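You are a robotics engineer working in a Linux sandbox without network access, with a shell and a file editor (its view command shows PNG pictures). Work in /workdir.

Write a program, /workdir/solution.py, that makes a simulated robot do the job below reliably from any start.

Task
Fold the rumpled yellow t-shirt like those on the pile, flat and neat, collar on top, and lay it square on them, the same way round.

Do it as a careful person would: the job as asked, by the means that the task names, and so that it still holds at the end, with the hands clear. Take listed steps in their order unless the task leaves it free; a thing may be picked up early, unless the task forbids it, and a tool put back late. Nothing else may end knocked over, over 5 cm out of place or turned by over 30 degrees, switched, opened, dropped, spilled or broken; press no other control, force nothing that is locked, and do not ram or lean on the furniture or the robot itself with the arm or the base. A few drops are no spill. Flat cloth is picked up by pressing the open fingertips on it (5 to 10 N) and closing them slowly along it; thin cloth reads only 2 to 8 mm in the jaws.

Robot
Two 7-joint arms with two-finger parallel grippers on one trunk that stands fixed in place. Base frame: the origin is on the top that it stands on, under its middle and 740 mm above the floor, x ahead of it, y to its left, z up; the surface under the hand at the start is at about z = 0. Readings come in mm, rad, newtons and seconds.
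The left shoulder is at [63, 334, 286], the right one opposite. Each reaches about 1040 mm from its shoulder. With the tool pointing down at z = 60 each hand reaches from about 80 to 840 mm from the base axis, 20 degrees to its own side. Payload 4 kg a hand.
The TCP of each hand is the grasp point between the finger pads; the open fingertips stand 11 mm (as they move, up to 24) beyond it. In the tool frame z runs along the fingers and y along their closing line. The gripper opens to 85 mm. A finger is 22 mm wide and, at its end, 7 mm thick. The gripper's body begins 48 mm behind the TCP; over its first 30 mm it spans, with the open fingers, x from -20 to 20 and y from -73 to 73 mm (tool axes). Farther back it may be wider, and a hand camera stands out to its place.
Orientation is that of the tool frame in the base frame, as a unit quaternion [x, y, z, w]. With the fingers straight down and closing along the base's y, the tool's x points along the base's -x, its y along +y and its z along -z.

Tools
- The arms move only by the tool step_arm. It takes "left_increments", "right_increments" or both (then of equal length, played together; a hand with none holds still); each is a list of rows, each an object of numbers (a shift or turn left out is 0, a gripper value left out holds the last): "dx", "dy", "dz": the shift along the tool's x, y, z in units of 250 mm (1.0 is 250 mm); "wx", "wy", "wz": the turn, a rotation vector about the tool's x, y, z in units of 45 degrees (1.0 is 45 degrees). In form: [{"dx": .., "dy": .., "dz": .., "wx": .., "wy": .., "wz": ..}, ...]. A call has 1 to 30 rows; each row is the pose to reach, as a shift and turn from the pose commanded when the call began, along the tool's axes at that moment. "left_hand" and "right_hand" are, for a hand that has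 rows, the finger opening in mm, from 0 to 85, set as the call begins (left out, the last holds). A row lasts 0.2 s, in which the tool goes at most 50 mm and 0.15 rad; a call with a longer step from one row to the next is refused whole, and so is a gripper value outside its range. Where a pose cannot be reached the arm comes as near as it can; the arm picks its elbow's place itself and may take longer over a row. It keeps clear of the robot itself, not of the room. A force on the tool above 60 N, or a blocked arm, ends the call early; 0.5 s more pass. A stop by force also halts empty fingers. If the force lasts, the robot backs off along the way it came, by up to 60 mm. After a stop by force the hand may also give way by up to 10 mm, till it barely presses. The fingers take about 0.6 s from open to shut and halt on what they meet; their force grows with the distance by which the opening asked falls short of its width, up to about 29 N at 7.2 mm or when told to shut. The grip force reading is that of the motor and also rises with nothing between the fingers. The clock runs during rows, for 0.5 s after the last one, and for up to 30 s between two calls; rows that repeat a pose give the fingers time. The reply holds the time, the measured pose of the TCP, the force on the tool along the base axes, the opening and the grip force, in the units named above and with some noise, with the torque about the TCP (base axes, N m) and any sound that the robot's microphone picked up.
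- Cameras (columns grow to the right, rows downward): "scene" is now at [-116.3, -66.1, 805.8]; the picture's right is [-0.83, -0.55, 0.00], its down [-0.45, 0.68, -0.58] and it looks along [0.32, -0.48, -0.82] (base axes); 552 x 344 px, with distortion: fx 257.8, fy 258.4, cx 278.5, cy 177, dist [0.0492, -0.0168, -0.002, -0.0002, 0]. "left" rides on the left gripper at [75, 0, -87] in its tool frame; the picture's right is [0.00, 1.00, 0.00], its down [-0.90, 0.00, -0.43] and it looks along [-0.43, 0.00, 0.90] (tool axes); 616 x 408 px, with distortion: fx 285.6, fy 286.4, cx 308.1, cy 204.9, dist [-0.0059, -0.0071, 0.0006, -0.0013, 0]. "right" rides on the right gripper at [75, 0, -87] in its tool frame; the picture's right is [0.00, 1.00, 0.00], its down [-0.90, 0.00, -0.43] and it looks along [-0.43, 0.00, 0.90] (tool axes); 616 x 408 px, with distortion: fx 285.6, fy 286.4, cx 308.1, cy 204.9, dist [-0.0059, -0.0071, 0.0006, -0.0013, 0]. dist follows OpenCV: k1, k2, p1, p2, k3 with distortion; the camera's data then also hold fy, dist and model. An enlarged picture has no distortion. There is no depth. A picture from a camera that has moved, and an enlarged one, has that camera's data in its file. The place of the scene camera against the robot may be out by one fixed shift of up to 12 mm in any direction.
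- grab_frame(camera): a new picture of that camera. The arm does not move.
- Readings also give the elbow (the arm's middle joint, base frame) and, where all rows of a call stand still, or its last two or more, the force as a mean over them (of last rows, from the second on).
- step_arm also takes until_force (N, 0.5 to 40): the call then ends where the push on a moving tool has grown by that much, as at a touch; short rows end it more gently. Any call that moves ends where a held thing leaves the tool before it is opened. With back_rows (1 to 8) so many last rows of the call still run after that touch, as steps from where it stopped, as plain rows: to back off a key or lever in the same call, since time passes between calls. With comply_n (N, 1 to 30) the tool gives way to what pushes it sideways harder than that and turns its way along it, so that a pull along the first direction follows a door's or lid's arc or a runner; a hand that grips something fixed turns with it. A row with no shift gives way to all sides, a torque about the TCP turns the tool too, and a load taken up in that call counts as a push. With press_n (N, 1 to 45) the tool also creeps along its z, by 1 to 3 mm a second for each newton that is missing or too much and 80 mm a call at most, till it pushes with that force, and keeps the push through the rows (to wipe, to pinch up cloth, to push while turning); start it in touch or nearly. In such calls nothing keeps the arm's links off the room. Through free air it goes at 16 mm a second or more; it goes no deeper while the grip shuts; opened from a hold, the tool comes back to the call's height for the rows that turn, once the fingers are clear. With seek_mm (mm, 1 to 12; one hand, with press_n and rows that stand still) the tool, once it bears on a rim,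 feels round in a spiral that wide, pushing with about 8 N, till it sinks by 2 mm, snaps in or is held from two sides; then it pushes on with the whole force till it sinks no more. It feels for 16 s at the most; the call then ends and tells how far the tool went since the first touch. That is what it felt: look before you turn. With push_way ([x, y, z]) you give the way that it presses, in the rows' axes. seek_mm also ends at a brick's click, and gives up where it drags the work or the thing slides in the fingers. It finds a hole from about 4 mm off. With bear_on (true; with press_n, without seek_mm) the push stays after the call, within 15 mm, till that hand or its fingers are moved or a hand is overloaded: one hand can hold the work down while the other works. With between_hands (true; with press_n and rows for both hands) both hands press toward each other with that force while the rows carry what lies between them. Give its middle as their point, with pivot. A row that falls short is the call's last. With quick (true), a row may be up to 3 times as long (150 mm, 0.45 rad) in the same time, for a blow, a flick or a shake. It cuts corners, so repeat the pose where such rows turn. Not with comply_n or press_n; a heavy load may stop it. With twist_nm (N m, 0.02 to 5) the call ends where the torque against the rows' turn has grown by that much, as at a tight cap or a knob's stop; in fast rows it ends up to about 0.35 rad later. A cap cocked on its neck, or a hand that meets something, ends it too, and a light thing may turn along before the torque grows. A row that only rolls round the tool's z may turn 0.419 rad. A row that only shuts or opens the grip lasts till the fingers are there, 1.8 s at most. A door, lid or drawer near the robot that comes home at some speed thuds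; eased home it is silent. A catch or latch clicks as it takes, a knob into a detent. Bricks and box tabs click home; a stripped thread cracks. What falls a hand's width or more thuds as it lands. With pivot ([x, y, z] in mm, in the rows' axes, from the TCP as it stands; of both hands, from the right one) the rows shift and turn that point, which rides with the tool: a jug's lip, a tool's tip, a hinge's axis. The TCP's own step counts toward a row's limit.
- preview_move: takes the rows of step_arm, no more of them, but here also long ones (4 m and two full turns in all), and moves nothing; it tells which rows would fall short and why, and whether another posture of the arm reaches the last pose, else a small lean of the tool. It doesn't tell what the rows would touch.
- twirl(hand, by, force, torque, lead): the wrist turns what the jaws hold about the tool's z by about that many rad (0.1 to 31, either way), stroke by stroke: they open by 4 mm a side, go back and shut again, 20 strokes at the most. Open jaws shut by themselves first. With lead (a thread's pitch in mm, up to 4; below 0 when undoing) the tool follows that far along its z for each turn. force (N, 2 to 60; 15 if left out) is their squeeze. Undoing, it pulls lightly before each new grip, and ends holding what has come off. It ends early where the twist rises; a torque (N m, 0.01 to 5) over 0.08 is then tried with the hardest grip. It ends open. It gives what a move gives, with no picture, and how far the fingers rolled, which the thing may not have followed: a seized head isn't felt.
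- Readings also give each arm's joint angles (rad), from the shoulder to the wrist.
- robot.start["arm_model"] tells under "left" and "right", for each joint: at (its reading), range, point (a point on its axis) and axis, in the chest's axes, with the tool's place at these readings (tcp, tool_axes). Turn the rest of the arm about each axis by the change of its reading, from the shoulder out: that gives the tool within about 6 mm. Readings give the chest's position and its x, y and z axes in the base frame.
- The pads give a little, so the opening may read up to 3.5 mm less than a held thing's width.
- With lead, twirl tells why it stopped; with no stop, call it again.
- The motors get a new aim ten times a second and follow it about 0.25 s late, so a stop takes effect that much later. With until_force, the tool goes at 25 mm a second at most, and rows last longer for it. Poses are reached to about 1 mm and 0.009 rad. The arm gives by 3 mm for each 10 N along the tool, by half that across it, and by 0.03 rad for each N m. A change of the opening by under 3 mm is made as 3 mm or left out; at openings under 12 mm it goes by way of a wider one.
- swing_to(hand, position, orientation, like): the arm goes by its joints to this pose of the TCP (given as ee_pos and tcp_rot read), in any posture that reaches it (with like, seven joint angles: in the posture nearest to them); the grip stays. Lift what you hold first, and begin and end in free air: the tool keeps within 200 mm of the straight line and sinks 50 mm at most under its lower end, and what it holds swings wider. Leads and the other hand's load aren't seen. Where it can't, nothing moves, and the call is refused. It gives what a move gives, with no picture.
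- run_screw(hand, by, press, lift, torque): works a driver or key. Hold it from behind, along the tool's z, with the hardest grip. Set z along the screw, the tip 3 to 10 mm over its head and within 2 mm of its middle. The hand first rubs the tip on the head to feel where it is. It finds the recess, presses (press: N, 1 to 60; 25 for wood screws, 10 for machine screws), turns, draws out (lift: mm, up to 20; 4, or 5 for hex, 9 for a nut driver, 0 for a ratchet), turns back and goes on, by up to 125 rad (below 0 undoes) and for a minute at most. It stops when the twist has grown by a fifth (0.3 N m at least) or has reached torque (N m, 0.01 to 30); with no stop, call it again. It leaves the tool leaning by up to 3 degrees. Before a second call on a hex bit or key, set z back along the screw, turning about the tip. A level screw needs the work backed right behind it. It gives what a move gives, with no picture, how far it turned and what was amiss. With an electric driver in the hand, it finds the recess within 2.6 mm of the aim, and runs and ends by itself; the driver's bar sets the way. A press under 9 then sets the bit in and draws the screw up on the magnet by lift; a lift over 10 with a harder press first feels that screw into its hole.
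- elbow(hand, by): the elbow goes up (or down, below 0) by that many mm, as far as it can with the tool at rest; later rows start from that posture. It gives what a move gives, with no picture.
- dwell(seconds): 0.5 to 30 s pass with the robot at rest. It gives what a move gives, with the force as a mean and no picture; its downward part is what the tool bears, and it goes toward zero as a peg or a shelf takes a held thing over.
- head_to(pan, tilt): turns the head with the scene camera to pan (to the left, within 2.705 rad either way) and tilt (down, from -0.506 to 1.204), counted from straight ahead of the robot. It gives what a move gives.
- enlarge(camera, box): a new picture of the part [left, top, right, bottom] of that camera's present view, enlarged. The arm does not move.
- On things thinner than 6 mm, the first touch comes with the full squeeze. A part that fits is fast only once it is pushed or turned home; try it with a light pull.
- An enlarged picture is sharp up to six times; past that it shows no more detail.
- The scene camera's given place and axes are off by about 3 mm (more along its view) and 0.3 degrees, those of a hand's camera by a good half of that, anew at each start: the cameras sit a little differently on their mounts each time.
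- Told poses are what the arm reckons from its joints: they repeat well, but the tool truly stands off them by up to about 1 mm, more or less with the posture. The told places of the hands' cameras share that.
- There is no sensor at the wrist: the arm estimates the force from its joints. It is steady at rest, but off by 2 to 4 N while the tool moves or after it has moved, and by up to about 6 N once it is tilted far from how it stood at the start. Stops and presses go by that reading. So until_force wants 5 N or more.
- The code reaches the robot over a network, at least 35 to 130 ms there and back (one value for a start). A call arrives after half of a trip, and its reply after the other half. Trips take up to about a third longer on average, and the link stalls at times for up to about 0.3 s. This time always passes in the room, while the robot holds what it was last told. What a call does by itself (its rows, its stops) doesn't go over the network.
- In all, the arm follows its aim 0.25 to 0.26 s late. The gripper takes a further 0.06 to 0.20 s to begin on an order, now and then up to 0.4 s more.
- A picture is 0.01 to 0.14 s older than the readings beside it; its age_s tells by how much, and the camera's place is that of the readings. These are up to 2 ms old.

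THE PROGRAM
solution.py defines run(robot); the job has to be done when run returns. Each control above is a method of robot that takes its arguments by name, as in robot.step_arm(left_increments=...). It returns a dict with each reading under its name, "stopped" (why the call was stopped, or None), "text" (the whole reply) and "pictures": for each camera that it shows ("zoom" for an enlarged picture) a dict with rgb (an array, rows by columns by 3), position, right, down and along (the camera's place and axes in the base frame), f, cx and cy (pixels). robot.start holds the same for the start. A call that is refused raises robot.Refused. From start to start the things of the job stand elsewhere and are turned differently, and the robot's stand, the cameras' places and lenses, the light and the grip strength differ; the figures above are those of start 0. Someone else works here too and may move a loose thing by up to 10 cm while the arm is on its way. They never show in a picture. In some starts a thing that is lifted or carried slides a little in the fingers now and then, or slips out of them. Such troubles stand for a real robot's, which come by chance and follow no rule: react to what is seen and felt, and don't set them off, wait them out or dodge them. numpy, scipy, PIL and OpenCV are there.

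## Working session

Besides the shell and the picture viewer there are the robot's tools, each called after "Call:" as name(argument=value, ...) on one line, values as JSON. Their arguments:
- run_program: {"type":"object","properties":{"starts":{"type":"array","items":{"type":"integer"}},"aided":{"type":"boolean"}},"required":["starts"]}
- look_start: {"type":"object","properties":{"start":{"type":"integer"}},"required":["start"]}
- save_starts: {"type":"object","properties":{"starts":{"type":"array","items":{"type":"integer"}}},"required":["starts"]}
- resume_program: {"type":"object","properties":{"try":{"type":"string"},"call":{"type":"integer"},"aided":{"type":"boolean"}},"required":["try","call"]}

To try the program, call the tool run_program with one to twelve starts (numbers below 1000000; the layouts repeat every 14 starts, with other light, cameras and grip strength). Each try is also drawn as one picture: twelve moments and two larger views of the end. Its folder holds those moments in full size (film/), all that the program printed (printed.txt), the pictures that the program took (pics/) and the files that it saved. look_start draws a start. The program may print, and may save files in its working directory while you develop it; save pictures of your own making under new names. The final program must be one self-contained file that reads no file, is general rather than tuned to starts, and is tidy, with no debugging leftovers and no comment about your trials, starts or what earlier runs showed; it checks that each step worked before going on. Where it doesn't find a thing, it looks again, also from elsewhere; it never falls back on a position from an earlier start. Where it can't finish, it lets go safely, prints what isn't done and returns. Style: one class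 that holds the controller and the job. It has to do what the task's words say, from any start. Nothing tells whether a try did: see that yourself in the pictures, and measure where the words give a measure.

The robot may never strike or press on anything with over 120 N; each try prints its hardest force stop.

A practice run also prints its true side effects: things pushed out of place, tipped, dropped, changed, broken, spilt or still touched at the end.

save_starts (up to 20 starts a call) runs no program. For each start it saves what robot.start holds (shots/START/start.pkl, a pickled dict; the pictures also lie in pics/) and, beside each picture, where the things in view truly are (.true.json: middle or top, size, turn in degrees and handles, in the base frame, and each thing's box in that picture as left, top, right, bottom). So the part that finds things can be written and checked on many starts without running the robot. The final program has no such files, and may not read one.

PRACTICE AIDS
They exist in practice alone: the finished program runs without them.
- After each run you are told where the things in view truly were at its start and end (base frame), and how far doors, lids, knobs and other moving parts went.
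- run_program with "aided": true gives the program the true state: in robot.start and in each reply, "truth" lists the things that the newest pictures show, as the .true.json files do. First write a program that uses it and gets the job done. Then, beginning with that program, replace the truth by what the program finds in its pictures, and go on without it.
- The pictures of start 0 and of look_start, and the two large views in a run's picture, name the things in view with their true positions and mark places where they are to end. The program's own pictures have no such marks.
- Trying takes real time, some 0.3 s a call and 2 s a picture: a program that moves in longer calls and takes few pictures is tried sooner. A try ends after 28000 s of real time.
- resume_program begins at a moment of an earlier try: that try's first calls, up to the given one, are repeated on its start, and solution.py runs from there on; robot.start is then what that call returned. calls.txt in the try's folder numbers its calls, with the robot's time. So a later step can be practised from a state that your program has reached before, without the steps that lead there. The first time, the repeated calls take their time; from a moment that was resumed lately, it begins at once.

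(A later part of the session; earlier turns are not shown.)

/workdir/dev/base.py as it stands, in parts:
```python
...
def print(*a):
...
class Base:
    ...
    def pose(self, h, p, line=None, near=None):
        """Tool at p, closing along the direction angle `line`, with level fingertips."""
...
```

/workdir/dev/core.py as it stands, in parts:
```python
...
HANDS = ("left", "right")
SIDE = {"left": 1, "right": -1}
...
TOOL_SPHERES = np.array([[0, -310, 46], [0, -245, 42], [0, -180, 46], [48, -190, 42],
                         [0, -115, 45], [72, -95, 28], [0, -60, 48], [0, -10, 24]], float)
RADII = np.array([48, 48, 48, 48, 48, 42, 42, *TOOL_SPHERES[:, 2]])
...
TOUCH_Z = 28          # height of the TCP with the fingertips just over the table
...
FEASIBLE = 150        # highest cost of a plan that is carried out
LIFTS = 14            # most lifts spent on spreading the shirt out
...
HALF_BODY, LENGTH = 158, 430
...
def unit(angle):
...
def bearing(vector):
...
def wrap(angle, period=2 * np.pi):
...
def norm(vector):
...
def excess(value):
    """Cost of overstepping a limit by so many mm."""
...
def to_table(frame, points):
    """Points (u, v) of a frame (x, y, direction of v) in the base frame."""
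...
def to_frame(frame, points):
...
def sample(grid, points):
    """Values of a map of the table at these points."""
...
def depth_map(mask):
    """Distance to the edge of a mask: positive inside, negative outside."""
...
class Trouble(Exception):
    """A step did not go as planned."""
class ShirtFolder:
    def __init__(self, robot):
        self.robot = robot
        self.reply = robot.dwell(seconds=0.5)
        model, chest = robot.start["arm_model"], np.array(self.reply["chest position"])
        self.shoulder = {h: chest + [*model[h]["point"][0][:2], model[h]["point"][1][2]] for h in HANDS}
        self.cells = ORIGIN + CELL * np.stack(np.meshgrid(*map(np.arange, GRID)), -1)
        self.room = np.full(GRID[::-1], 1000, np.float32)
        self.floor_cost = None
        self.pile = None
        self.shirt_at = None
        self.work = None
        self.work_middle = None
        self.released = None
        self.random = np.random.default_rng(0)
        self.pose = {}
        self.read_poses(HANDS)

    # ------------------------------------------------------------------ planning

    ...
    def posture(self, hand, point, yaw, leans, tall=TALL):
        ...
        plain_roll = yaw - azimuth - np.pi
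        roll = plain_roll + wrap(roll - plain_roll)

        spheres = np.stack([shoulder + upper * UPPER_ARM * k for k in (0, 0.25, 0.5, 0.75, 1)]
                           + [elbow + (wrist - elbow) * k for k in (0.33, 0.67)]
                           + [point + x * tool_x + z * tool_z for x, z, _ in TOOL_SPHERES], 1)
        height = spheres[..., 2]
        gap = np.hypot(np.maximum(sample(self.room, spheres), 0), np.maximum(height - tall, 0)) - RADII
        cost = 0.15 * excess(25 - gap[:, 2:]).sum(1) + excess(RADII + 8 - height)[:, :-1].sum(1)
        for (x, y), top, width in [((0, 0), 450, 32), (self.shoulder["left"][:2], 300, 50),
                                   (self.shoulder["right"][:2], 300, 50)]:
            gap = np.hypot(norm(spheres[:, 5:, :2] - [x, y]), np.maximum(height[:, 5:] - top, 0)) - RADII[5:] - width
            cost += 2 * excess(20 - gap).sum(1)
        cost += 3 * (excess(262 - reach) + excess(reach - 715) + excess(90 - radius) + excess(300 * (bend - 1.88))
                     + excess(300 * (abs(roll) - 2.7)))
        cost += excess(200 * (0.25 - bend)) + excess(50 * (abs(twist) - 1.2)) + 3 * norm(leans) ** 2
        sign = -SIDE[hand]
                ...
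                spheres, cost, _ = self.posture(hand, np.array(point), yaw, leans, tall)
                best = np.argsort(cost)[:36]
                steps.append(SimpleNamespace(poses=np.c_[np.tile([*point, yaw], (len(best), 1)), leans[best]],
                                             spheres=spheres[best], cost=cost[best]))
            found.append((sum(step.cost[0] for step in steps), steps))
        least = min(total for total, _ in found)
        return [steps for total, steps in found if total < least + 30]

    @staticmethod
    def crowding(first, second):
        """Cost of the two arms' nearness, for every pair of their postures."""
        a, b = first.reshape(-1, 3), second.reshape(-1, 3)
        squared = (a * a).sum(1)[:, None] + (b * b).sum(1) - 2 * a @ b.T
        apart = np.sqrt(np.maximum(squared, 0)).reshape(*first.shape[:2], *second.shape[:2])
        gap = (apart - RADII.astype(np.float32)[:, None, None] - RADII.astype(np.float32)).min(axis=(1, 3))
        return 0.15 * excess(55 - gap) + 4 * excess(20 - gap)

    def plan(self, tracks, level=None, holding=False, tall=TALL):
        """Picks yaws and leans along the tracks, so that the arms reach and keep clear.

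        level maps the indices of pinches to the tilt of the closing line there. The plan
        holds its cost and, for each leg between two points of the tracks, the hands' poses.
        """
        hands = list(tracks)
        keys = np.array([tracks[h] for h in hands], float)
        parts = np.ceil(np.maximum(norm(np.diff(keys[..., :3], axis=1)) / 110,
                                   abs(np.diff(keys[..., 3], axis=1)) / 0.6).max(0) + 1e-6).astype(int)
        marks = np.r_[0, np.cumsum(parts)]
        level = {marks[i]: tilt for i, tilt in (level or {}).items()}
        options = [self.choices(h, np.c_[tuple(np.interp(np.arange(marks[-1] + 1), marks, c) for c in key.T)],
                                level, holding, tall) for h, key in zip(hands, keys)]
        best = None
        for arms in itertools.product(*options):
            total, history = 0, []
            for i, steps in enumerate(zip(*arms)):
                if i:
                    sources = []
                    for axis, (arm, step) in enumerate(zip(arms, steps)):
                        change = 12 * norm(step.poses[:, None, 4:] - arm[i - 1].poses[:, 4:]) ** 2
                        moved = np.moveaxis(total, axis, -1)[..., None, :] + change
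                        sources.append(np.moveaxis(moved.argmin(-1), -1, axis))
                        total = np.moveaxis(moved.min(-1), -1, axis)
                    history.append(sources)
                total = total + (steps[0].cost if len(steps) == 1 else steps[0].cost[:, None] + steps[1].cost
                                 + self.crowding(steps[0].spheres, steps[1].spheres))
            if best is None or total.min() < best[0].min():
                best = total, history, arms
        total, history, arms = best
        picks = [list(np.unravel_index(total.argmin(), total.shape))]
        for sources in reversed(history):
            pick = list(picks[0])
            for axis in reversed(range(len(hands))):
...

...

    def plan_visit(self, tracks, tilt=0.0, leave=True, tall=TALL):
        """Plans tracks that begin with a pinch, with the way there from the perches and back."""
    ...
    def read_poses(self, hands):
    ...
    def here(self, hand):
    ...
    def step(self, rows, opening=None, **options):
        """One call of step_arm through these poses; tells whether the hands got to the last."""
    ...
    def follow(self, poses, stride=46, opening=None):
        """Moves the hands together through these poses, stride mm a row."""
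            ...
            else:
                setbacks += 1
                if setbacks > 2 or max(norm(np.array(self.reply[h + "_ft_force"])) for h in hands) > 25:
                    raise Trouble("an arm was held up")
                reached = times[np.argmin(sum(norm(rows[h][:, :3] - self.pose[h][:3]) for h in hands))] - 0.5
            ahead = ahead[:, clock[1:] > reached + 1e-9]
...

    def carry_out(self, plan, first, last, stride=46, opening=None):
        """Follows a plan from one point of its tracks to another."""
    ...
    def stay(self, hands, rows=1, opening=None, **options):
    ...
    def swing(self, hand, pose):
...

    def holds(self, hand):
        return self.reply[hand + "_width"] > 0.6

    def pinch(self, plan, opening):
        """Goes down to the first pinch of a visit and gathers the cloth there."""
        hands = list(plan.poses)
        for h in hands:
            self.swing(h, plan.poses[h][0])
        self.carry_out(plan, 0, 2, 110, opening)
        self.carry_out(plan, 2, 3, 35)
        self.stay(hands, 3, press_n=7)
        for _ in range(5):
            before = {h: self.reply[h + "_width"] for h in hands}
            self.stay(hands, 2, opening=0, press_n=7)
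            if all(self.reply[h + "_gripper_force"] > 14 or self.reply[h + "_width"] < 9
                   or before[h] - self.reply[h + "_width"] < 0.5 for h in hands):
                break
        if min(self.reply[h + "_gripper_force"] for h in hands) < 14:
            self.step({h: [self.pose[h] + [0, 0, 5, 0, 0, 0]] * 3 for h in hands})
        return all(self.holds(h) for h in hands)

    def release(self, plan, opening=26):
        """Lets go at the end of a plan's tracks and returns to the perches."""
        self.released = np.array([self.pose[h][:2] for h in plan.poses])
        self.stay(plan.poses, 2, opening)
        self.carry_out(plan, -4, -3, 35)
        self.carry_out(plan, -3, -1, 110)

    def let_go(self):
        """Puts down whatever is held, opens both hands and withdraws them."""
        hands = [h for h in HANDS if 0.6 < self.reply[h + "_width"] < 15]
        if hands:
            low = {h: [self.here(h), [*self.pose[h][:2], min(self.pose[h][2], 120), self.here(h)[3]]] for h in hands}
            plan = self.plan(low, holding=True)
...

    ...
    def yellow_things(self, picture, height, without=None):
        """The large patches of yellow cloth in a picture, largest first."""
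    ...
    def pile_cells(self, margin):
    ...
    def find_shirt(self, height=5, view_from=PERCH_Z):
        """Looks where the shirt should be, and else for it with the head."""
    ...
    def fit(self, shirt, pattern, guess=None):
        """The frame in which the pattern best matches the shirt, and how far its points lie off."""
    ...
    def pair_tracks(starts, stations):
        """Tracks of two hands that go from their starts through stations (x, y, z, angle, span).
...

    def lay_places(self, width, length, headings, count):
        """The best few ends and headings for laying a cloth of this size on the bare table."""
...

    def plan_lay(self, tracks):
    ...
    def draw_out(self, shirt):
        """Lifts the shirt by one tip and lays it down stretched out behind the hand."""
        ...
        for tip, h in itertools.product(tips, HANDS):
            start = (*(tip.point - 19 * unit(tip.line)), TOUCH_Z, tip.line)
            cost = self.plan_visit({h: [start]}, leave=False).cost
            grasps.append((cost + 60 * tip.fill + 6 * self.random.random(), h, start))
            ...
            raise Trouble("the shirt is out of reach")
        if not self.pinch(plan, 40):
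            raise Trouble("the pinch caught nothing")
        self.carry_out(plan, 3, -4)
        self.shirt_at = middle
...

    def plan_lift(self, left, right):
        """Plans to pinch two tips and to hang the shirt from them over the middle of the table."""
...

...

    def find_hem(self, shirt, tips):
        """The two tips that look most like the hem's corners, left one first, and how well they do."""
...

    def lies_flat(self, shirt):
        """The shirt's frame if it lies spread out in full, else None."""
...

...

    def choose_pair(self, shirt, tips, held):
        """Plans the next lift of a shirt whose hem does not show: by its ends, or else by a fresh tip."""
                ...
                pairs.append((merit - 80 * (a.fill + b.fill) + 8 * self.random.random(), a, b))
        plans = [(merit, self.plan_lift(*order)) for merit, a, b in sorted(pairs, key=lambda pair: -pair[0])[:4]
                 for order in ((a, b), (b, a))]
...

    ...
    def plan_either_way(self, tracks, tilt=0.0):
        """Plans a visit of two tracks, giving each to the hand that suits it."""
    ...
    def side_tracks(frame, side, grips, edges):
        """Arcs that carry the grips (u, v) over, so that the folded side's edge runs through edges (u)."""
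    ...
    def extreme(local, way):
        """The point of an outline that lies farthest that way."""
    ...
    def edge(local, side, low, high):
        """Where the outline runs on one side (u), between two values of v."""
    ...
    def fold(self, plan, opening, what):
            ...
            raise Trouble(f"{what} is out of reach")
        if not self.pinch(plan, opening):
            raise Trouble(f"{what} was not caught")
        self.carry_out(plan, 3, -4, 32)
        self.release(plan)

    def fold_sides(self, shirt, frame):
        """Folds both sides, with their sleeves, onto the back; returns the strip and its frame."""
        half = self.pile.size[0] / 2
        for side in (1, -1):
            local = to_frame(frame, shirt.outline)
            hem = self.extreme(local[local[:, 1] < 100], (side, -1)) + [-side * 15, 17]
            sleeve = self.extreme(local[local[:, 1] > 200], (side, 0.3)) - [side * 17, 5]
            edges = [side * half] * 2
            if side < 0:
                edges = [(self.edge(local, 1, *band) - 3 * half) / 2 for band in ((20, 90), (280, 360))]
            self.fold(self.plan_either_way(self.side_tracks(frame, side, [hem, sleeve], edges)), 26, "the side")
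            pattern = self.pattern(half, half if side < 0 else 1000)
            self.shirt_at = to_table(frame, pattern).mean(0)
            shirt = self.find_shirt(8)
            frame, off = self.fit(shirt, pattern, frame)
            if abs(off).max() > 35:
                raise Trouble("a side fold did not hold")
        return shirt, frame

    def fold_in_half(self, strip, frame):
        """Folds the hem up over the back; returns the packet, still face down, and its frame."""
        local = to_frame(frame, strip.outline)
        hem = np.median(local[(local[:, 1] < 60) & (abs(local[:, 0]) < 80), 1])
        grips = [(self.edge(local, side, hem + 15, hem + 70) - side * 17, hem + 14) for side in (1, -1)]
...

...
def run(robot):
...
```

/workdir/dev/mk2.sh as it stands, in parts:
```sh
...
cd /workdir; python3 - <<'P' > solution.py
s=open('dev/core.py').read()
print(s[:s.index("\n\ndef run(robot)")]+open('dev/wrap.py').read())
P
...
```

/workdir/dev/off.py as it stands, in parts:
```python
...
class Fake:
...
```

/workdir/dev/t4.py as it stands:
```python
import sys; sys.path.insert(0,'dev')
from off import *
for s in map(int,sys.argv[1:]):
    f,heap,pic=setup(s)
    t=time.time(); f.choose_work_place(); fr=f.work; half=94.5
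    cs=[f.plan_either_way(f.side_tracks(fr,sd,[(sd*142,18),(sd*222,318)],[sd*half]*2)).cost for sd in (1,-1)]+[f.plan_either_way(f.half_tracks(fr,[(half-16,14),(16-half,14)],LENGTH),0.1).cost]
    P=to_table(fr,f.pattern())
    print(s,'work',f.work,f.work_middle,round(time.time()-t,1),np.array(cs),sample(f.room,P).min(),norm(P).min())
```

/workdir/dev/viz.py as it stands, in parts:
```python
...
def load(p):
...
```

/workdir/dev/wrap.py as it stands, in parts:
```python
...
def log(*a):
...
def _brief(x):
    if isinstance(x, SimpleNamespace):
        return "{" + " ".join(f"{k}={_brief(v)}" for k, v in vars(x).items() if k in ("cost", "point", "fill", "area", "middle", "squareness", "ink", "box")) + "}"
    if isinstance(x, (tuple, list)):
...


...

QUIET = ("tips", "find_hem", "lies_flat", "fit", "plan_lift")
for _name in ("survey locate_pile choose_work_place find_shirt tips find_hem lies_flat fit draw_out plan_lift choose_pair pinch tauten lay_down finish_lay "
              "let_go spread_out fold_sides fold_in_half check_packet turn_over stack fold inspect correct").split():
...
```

```bash
cd /workdir; cp dev/core.py dev/core_v1.py; python3 - <<'E'
s=open('dev/core.py').read()
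def between(a,b,new):
    global s
    i=s.index(a); j=s.index(b,i); s=s[:i]+new+s[j:]
def rep(a,b):
    global s
    assert s.count(a)==1,(a,s.count(a)); s=s.replace(a,b)
rep("[0, -60, 48], [0, -10, 24]]","[0, -60, 48], [0, -5, 33]]")
rep("cost = 0.15 * excess(25 - gap[:, 2:]).sum(1) + excess(RADII + 8 - height)[:, :-1].sum(1)",
    "cost = 0.2 * excess(25 - gap[:, 2:]).sum(1) + 25 * excess(8 - gap[:, -1])\n        cost += excess(RADII + 8 - height)[:, :-1].sum(1)")
rep('''                setbacks += 1
''','''                setbacks += 1
                if "left the tool" in self.reply["text"]:
                    raise Trouble("the shirt slipped out of the fingers")
''')
between("    def holds(self, hand):","    def release(self",'''    def holds(self, hand):
        return 0.6 < self.reply[hand + "_width"] < 18

    def pinch(self, plan, opening):
        """Goes down to the first pinch of a visit and gathers the cloth there."""
        hands = list(plan.poses)
        for h in hands:
            self.swing(h, plan.poses[h][0])
        self.carry_out(plan, 0, 2, 110, opening)
        low = {h: plan.poses[h][plan.marks[3]] for h in hands}
        if min(sample(self.room, pose) for pose in low.values()) > 55:
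            self.carry_out(plan, 2, 3, 35)
        else:
            self.follow({h: [0.5 * (self.pose[h] + low[h])] for h in hands}, 20)
            self.step({h: np.linspace(self.pose[h], low[h], 9)[1:] for h in hands}, until_force=9)
            if self.pose[hands[0]][2] > low[hands[0]][2] + 12:
                raise Trouble("something is in the way of the fingers")
        self.stay(hands, 3, press_n=7)
        for _ in range(5):
            before = {h: self.reply[h + "_width"] for h in hands}
            self.stay(hands, 2, opening=0, press_n=7)
            if all(self.reply[h + "_gripper_force"] > 14 or self.reply[h + "_width"] < 9
                   or before[h] - self.reply[h + "_width"] < 0.5 for h in hands):
                break
        if min(self.reply[h + "_gripper_force"] for h in hands) < 14:
            self.step({h: [self.pose[h] + [0, 0, 5, 0, 0, 0]] * 3 for h in hands})
        if not all(self.holds(h) for h in hands):
            raise Trouble("a pinch did not catch the cloth")

''')
rep('''        hands = [h for h in HANDS if 0.6 < self.reply[h + "_width"] < 15]
''','''        self.read_poses(HANDS)
        hands = [h for h in HANDS if self.holds(h) and self.pose[h][2] > 120]
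''')
rep("low = {h: [self.here(h), [*self.pose[h][:2], min(self.pose[h][2], 120), self.here(h)[3]]] for h in hands}","low = {h: [self.here(h), [*self.pose[h][:2], 110, self.here(h)[3]]] for h in hands}")
rep('''        if not self.pinch(plan, 40):
            raise Trouble("the pinch caught nothing")
''','''        self.pinch(plan, 40)
''')
rep('''        if not self.pinch(plan, opening):
            raise Trouble(f"{what} was not caught")
''','''        self.pinch(plan, opening)
''')
between("    @staticmethod\n    def slope","    def lay_places",'''    @staticmethod
    def slope(end, heading, length, drag=0):
        """Points down which a hanging shirt is lowered, so that it comes to lie behind the end."""
        points = [(length + 55, length + 60), (length + 10, length - 10), (length - 50, length - 40), (20, 50)]
        return [(*(end - back * unit(heading)), z) for back, z in [*np.add(points, (drag, 0)), (0, 32)]]

''')
rep('''            start = (*(tip.point - 19 * unit(tip.line)), TOUCH_Z, tip.line)
''','''            start = self.tip_grip(tip)
''')
between("    def plan_lift(self","    def find_hem",'''    @staticmethod
    def tip_grip(tip):
        return (*(tip.point - 19 * unit(tip.line)), TOUCH_Z, tip.line)

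    def plan_lift(self, left, right, slack=4):
        """Plans to pinch the shirt at two places and to hang it from them over the middle of the table."""
        gap = np.subtract(left, right)[:2]
        angle, span = np.pi / 2 + wrap(bearing(gap) - np.pi / 2), norm(gap) - slack
        if abs(angle - np.pi / 2) > 2.0:
            return SimpleNamespace(cost=np.inf)
        stations = [(*np.add(left, right)[:2] / 2, 70, angle, span), (*self.work_middle, 490, np.pi / 2, span)]
        return self.plan_visit(self.pair_tracks({"left": left, "right": right}, stations), leave=False)

    def lift(self, plan, opening, stretch):
        """Hangs the shirt from both hands, with stretch just short of taut; returns their distance."""
        self.pinch(plan, opening)
        self.carry_out(plan, 3, -1)
        if stretch:
            gap = (self.pose["left"] - self.pose["right"])[:2]
            way = {h: SIDE[h] * np.r_[gap / norm(gap), 0, 0, 0, 0] for h in HANDS}
            room = np.clip((540 - norm(gap)) / 2, 5, 145)
            self.step({h: [self.pose[h] + way[h] * d for d in np.linspace(0, room, int(room / 5) + 2)[1:]] for h in HANDS},
                      until_force=5.5)
            self.step({h: [self.pose[h] - stretch * way[h]] for h in HANDS})
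        if not all(self.holds(h) for h in HANDS):
            raise Trouble("the shirt slipped out of the fingers")
        return norm((self.pose["left"] - self.pose["right"])[:2])

    def lay_down(self, span, length, ways, hem_at=None):
        """Lays the hanging shirt on the best free place, in one of the ways (hands' angle, heading).

        With hem_at (0 at the hands, 1 at the far end), the hem's corners are to be in easy reach next.
        """
        starts, best = {h: self.here(h) for h in HANDS}, None
        angles = {heading: angle for angle, heading in ways}
        for floor, end, heading in self.lay_places(span + 110, length, angles, 16):
            plan = self.plan_lay(self.pair_tracks(
                starts, [(*p, angles[heading], span) for p in self.slope(end, heading, length)]))
            cost = plan.cost + 4 * floor
            if hem_at is not None and (best is None or cost < best[0]):
                frame = np.array([*(end - hem_at * length * unit(heading)), heading + np.pi * (1 - hem_at)])
                cost += min(self.plan_lift(*((*to_table(frame, (s * 144, 14)), TOUCH_Z, frame[2] + s * 2.36)
                                             for s in (1, -1))).cost, 1000)
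            if best is None or cost < best[0]:
                best = cost, plan, end - 0.45 * length * unit(heading)
        self.finish_lay(*best[1:])

    def finish_lay(self, plan, middle):
        if plan.cost > 2 * FEASIBLE:
            raise Trouble("there is no room to lay the shirt down")
        self.carry_out(plan, 0, -4)
        self.shirt_at = middle
        self.release(plan, 40)

''')
between("    def lies_flat(self","    def choose_pair",'''    def flaws(self, shirt, frame):
        """The shirt's frame, and by how many mm its sides, top, length and sleeves fall short of lying flat."""
        pattern = self.pattern()
        sides = pattern[(abs(pattern[:, 0]) == HALF_BODY) & (pattern[:, 1] > 20) & (pattern[:, 1] < 215)]
        top = pattern[(abs(pattern[:, 0]) < 125) & (pattern[:, 1] > 300)]
        frame, off = self.fit(shirt, np.r_[sides, top], frame)
        local = to_frame(frame, shirt.outline)
        hem = local[(local[:, 1] < 150) & (abs(local[:, 0]) < 135), 1]
        upper = local[local[:, 1] > 215, 0]
        return frame, SimpleNamespace(sides=abs(off[:len(sides)]).max(), top=abs(off[len(sides):]).max(),
                                      hem=np.percentile(hem, 80) if len(hem) else 150,
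                                      sleeves=240 - min(upper.max(initial=0), -upper.min(initial=0)))

    def hem_grips(self, frame, hem):
        return [self.tip_grip(tip) for tip in hem], 38, 18

    def shoulder_grips(self, shirt, frame):
        local = to_frame(frame, shirt.outline)
        points = [local[np.argmin(abs(local[:, 0] - s * 140) - 0.3 * local[:, 1])] - (s * 5, 12) for s in (1, -1)]
        return [(*to_table(frame, p), TOUCH_Z, frame[2] + s * 0.45) for s, p in zip((1, -1), points)], 32, 8

    def drag(self):
        return 0

    def lay_face_down(self, grips, opening, slack, by_hem, face_up, stretch):
        """Lifts the opened shirt by its hem or shoulders, left grip first, and lays it face down.

        Tells whether it is now on the working place; None if the grips are out of reach.
        """
        wanted = grips[::-1] if face_up else grips
        plan = self.plan_lift(*wanted, slack)
        direct = plan.cost < 0.6 * FEASIBLE
        if not direct:
            other = self.plan_lift(*wanted[::-1], slack)
            direct = plan.cost < other.cost
            plan = plan if direct else other
        if plan.cost > FEASIBLE:
            return None
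        span = self.lift(plan, opening, 15 * stretch)
        if direct and by_hem:
            end, collar = to_table(self.work, (0, 14)), self.work[2]
            stations = [(*p, collar + np.pi / 2, span) for p in self.slope(end, collar + np.pi, LENGTH, self.drag())]
            self.finish_lay(self.plan_lay(self.pair_tracks({h: self.here(h) for h in HANDS}, stations)),
                            to_table(self.work, (0, 220)))
            return True
        angles = np.linspace(0.1, np.pi - 0.1, 11) if direct else np.array([-0.25, 0, 0.15, np.pi - 0.15, np.pi, np.pi + 0.25])
        headings = angles + np.pi / 2 * (1 if direct == by_hem else -1)
        self.lay_down(span, LENGTH if by_hem else 390, list(zip(angles, headings)), 0 if by_hem else 1)
        return False

    def flat_enough(self, flaws, lift):
        slack = max(lift - 6, 0)
        return (flaws.sides < 12 + slack and flaws.top < 12 + slack and flaws.hem < 16 + 4 * slack
                and flaws.sleeves < 45 + 3 * slack)

    def spread_out(self):
        """Lifts and lays the shirt until it lies flat, face down, on the working place."""
        last, placed = None, False
        for lift in range(LIFTS):
            shirt = self.find_shirt()
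            tips = self.tips(shirt)
            likeness, hem = self.find_hem(shirt, tips)
            try:
                if likeness > 0.75:
                    gap, face_up = hem[0].point - hem[1].point, shirt.ink > 1500
                    frame, flaws = self.flaws(shirt, np.array([*(hem[1].point + gap / 2), bearing(gap) - np.pi / 2]))
                    if placed and shirt.ink < 300 and self.flat_enough(flaws, lift):
                        return shirt, frame
                    if last == "hem" or (face_up and flaws.top < 30 and last != "shoulders"):
                        last = "shoulders"
                        placed = self.lay_face_down(*self.shoulder_grips(shirt, frame), False, face_up, flaws.top > 15)
                    else:
                        last = "hem"
                        placed = self.lay_face_down(*self.hem_grips(frame, hem), True, face_up, norm(gap) < 300)
                    if placed is not None:
                        continue
                plan, placed = self.choose_pair(tips, None if last == "tip" else self.released), False
                if plan is None or last is None:
                    last = "tip"
                    self.draw_out(shirt)
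                else:
                    last = "pair"
                    span, angles = self.lift(plan, 38, 6), np.pi / 2 + np.linspace(-1.2, 1.2, 9)
                    self.lay_down(span, 330 if span > 430 else 420, [(a, a + s * np.pi / 2) for a in angles for s in (1, -1)])
            except Trouble as trouble:
                print(f"{trouble}; trying again")
                self.let_go()
                last, placed = "tip" if last != "tip" else None, False
        raise Trouble("the shirt would not lie flat")

''')
rep("def choose_pair(self, shirt, tips, held):","def choose_pair(self, tips, held):")
rep("self.plan_lift(*order))","self.plan_lift(*map(self.tip_grip, order)))")
between("    def fold_sides(self","    def fold_in_half",'''    def fold_sides(self, shirt, frame):
        """Folds both sides, with their sleeves, onto the back; returns the strip and its frame."""
        half = self.pile.size[0] / 2
        for side in (1, -1):
            local = to_frame(frame, shirt.outline)
            hem = self.extreme(local[local[:, 1] < 100], (side, -1)) + [-side * 15, 17]
            tip = self.extreme(local[local[:, 1] > 200], (side, 0.3)) - [side * 17, 5]
            sleeves = [tip] + [local[np.argmin(abs(local[:, 0] - side * u) - 0.3 * local[:, 1])] - (0, 18)
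                               for u in np.arange(side * tip[0] - 25, 160, -22)]
            edges = [side * half] * 2
            if side < 0:
                edges = [(self.edge(local, 1, *band) - 3 * half) / 2 for band in ((30, 100), (280, 360))]
            plans = [self.plan_either_way(self.side_tracks(frame, side, [hem, grip], edges)) for grip in sleeves]
            self.fold(plans[np.argmin([plan.cost + 15 * i for i, plan in enumerate(plans)])], 26, "the side")
            pattern = self.pattern(half, half if side < 0 else 1000)
            self.shirt_at = to_table(frame, pattern).mean(0)
            shirt = self.find_shirt(8)
            frame = self.fit(shirt, pattern[abs(pattern[:, 0]) <= HALF_BODY], frame)[0]
            if (side * to_frame(frame, shirt.outline)[:, 0]).max() > half + 30:
                raise Trouble("a side fold did not hold")
        return shirt, frame

''')
open('dev/core.py','w').write(s)
w=open('dev/wrap.py').read()
w=w.replace('"tips", "find_hem", "lies_flat", "fit", "plan_lift"','"tips", "find_hem", "flaws", "fit", "plan_lift"')
w=w.replace("find_hem lies_flat fit draw_out plan_lift choose_pair pinch tauten lay_down","find_hem flaws draw_out lay_face_down choose_pair pinch lift lay_down")
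w=w.replace('"ink", "box")','"ink", "box", "sides", "top", "hem", "sleeves")')
open('dev/wrap.py','w').write(w)
E
sed -i 's/np.array(cs),/np.array(cs),/' dev/t4.py; export OMP_NUM_THREADS=1 OPENBLAS_NUM_THREADS=1; (python3 dev/t4.py 0 4 11 > /tmp/a.txt &  python3 dev/t4.py 2 7 > /tmp/b.txt; wait); cat /tmp/a.txt /tmp/b.txt
cat > dev/t5.py <<'E'
import sys,re; sys.path.insert(0,'dev')
from off import *
def state(run,k):
    s=int(run.split('start')[1]); f=ShirtFolder(Fake(s if s%14 in (0,4,11,2,5,7,1,3,9) else 0))
    st=pickle.load(open(f'runs/{run}/state.pkl','rb')); vars(f).update(st)
    f.room=cv2.imread(f'runs/{run}/room.png',0).astype(np.float32)-128
    fs=[x for x in sorted(glob.glob(f'/workdir/runs/{run}/pics/*.png')) if '000_' not in x]
    n=-1; hits=[]
    for l in open(f'/workdir/runs/{run}/log.txt'):
        if ' picture ' in l: n+=1
        if '< find_shirt' in l: hits.append(n)
    if k>len(hits): return f,None
    t=f.yellow_things(load(fs[hits[k-1]]),5,f.pile_cells(22))[0]; t.depth=depth_map(t.mask)
    return f,t
if __name__=='__main__':
  for s in (0,2,11,7,1,3,9):
    for k in range(3,9):
        f,t=state(f'024_start{s}',k); like,hem=f.find_hem(t,f.tips(t))
        if like>0.75:
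            gap=hem[0].point-hem[1].point
            fr,fl=f.flaws(t,np.array([*(hem[1].point+gap/2),bearing(gap)-np.pi/2]))
            print(s,k,'like %.2f span %.0f ink %.0f'%(like,norm(gap),t.ink),{a:round(float(b)) for a,b in vars(fl).items()},to_frame(fr,np.array(f.shoulder_grips(t,fr)[0])[:,:2]).round().tolist())
        else: print(s,k,'no hem',like)
E
python3 dev/t5.py
```

```text
0 work [ 250.  -200.     1.5] [300.   6.] 62.0 [32.76 10.49 10.31] 43.393322 89.12904094788045
4 work [ 50.   -60.    -0.25] [254.   2.] 54.7 [126.22  11.63 396.58] -30.0 63.55050526879239
11 work [ 230.   -200.      1.25] [350.  -2.] 62.5 [8.54 6.57 9.3 ] 46.385464 123.36108477557138
2 work [190.   20.    0.5] [396. 128.] 54.8 [ 8.71 12.07 20.67] 21.772675 176.34025976008567
7 work [170.   20.    0.5] [396. 138.] 55.9 [ 4.11  9.95 26.63] 20.871124 158.77814578337944
0 3 like 1.00 span 311 ink 0 {'sides': 87, 'top': 25, 'hem': 108, 'sleeves': 15} [[135.0, 408.0], [-135.0, 391.0]]
0 4 like 0.97 span 320 ink 5232 {'sides': 18, 'top': 9, 'hem': 34, 'sleeves': 70} [[134.0, 380.0], [-135.0, 350.0]]
0 5 like 0.99 span 308 ink 0 {'sides': 39, 'top': 14, 'hem': 63, 'sleeves': 61} [[134.0, 362.0], [-134.0, 380.0]]
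0 6 like 0.87 span 344 ink 0 {'sides': 45, 'top': 39, 'hem': 101, 'sleeves': 70} [[135.0, 377.0], [-136.0, 350.0]]
0 7 like 0.95 span 288 ink 0 {'sides': 44, 'top': 12, 'hem': 47, 'sleeves': 9} [[135.0, 367.0], [-135.0, 378.0]]
0 8 like 0.93 span 282 ink 0 {'sides': 15, 'top': 6, 'hem': 11, 'sleeves': 40} [[136.0, 381.0], [-134.0, 373.0]]
2 3 no hem 0.635286680112814
2 4 like 0.87 span 256 ink 3812 {'sides': 59, 'top': 6, 'hem': 82, 'sleeves': 50} [[136.0, 376.0], [-135.0, 399.0]]
2 5 like 0.94 span 284 ink 0 {'sides': 35, 'top': 8, 'hem': 43, 'sleeves': 75} [[135.0, 364.0], [-135.0, 363.0]]
2 6 like 0.91 span 273 ink 0 {'sides': 32, 'top': 7, 'hem': 46, 'sleeves': 62} [[135.0, 373.0], [-135.0, 373.0]]
2 7 like 0.91 span 276 ink 0 {'sides': 36, 'top': 8, 'hem': 42, 'sleeves': 50} [[136.0, 381.0], [-134.0, 372.0]]
2 8 like 0.88 span 318 ink 4964 {'sides': 47, 'top': 40, 'hem': 107, 'sleeves': 56} [[135.0, 379.0], [-134.0, 369.0]]
11 3 like 0.99 span 307 ink 3120 {'sides': 33, 'top': 38, 'hem': 53, 'sleeves': 15} [[135.0, 343.0], [-135.0, 372.0]]
11 4 like 0.98 span 319 ink 0 {'sides': 28, 'top': 10, 'hem': 45, 'sleeves': 35} [[133.0, 360.0], [-134.0, 370.0]]
11 5 like 0.95 span 329 ink 0 {'sides': 33, 'top': 12, 'hem': 45, 'sleeves': 29} [[135.0, 380.0], [-135.0, 364.0]]
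11 6 like 1.00 span 309 ink 0 {'sides': 29, 'top': 9, 'hem': 41, 'sleeves': 38} [[135.0, 376.0], [-135.0, 370.0]]
11 7 like 0.97 span 321 ink 0 {'sides': 35, 'top': 8, 'hem': 48, 'sleeves': 47} [[135.0, 378.0], [-136.0, 371.0]]
11 8 like 0.98 span 316 ink 0 {'sides': 33, 'top': 8, 'hem': 48, 'sleeves': 43} [[135.0, 379.0], [-135.0, 371.0]]
7 3 no hem 0.6743453318524666
7 4 like 0.99 span 307 ink 4744 {'sides': 9, 'top': 10, 'hem': 24, 'sleeves': 71} [[136.0, 357.0], [-134.0, 394.0]]
7 5 like 1.00 span 310 ink 0 {'sides': 41, 'top': 12, 'hem': 62, 'sleeves': 40} [[135.0, 364.0], [-135.0, 353.0]]
7 6 like 0.94 span 314 ink 0 {'sides': 38, 'top': 14, 'hem': 58, 'sleeves': 15} [[135.0, 381.0], [-134.0, 363.0]]
7 7 like 0.97 span 298 ink 0 {'sides': 35, 'top': 11, 'hem': 57, 'sleeves': 58} [[134.0, 383.0], [-134.0, 367.0]]
7 8 like 0.98 span 319 ink 0 {'sides': 41, 'top': 8, 'hem': 59, 'sleeves': 67} [[135.0, 384.0], [-135.0, 366.0]]
1 3 like 0.99 span 315 ink 0 {'sides': 113, 'top': 31, 'hem': 136, 'sleeves': 33} [[135.0, 413.0], [-135.0, 384.0]]
1 4 like 1.00 span 312 ink 5044 {'sides': 13, 'top': 7, 'hem': 39, 'sleeves': 23} [[134.0, 374.0], [-134.0, 377.0]]
1 5 like 0.95 span 304 ink 0 {'sides': 13, 'top': 6, 'hem': 48, 'sleeves': 4} [[134.0, 382.0], [-134.0, 374.0]]
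1 6 like 0.96 span 292 ink 0 {'sides': 11, 'top': 6, 'hem': 11, 'sleeves': 46} [[136.0, 384.0], [-135.0, 373.0]]
1 7 like 0.98 span 300 ink 0 {'sides': 5, 'top': 6, 'hem': 6, 'sleeves': 51} [[136.0, 383.0], [-134.0, 374.0]]
1 8 like 0.92 span 280 ink 0 {'sides': 8, 'top': 7, 'hem': 14, 'sleeves': 49} [[134.0, 385.0], [-136.0, 371.0]]
3 3 like 0.77 span 313 ink 0 {'sides': 198, 'top': 32, 'hem': 150, 'sleeves': 107} [[128.0, 414.0], [-135.0, 372.0]]
3 4 like 0.84 span 263 ink 0 {'sides': 50, 'top': 17, 'hem': 75, 'sleeves': 109} [[113.0, 380.0], [-135.0, 390.0]]
3 5 like 0.98 span 301 ink 0 {'sides': 15, 'top': 15, 'hem': 28, 'sleeves': 93} [[109.0, 385.0], [-135.0, 360.0]]
3 6 like 0.98 span 302 ink 0 {'sides': 17, 'top': 17, 'hem': 33, 'sleeves': 86} [[115.0, 386.0], [-134.0, 359.0]]
3 7 like 0.96 span 292 ink 0 {'sides': 20, 'top': 21, 'hem': 37, 'sleeves': 86} [[114.0, 382.0], [-134.0, 355.0]]
3 8 like 0.93 span 282 ink 0 {'sides': 32, 'top': 15, 'hem': 43, 'sleeves': 83} [[128.0, 367.0], [-132.0, 357.0]]
9 3 no hem 0.670120469810776
9 4 like 0.76 span 252 ink 0 {'sides': 58, 'top': 8, 'hem': 61, 'sleeves': 21} [[135.0, 375.0], [-135.0, 381.0]]
9 5 like 0.96 span 292 ink 0 {'sides': 12, 'top': 8, 'hem': 0, 'sleeves': 44} [[135.0, 373.0], [-134.0, 379.0]]
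9 6 like 0.86 span 315 ink 0 {'sides': 15, 'top': 9, 'hem': 8, 'sleeves': 44} [[134.0, 372.0], [-135.0, 377.0]]
9 7 no hem 0.6689971310161601
9 8 like 0.88 span 281 ink 0 {'sides': 45, 'top': 15, 'hem': 87, 'sleeves': 120} [[135.0, 380.0], [-98.0, 380.0]]
```

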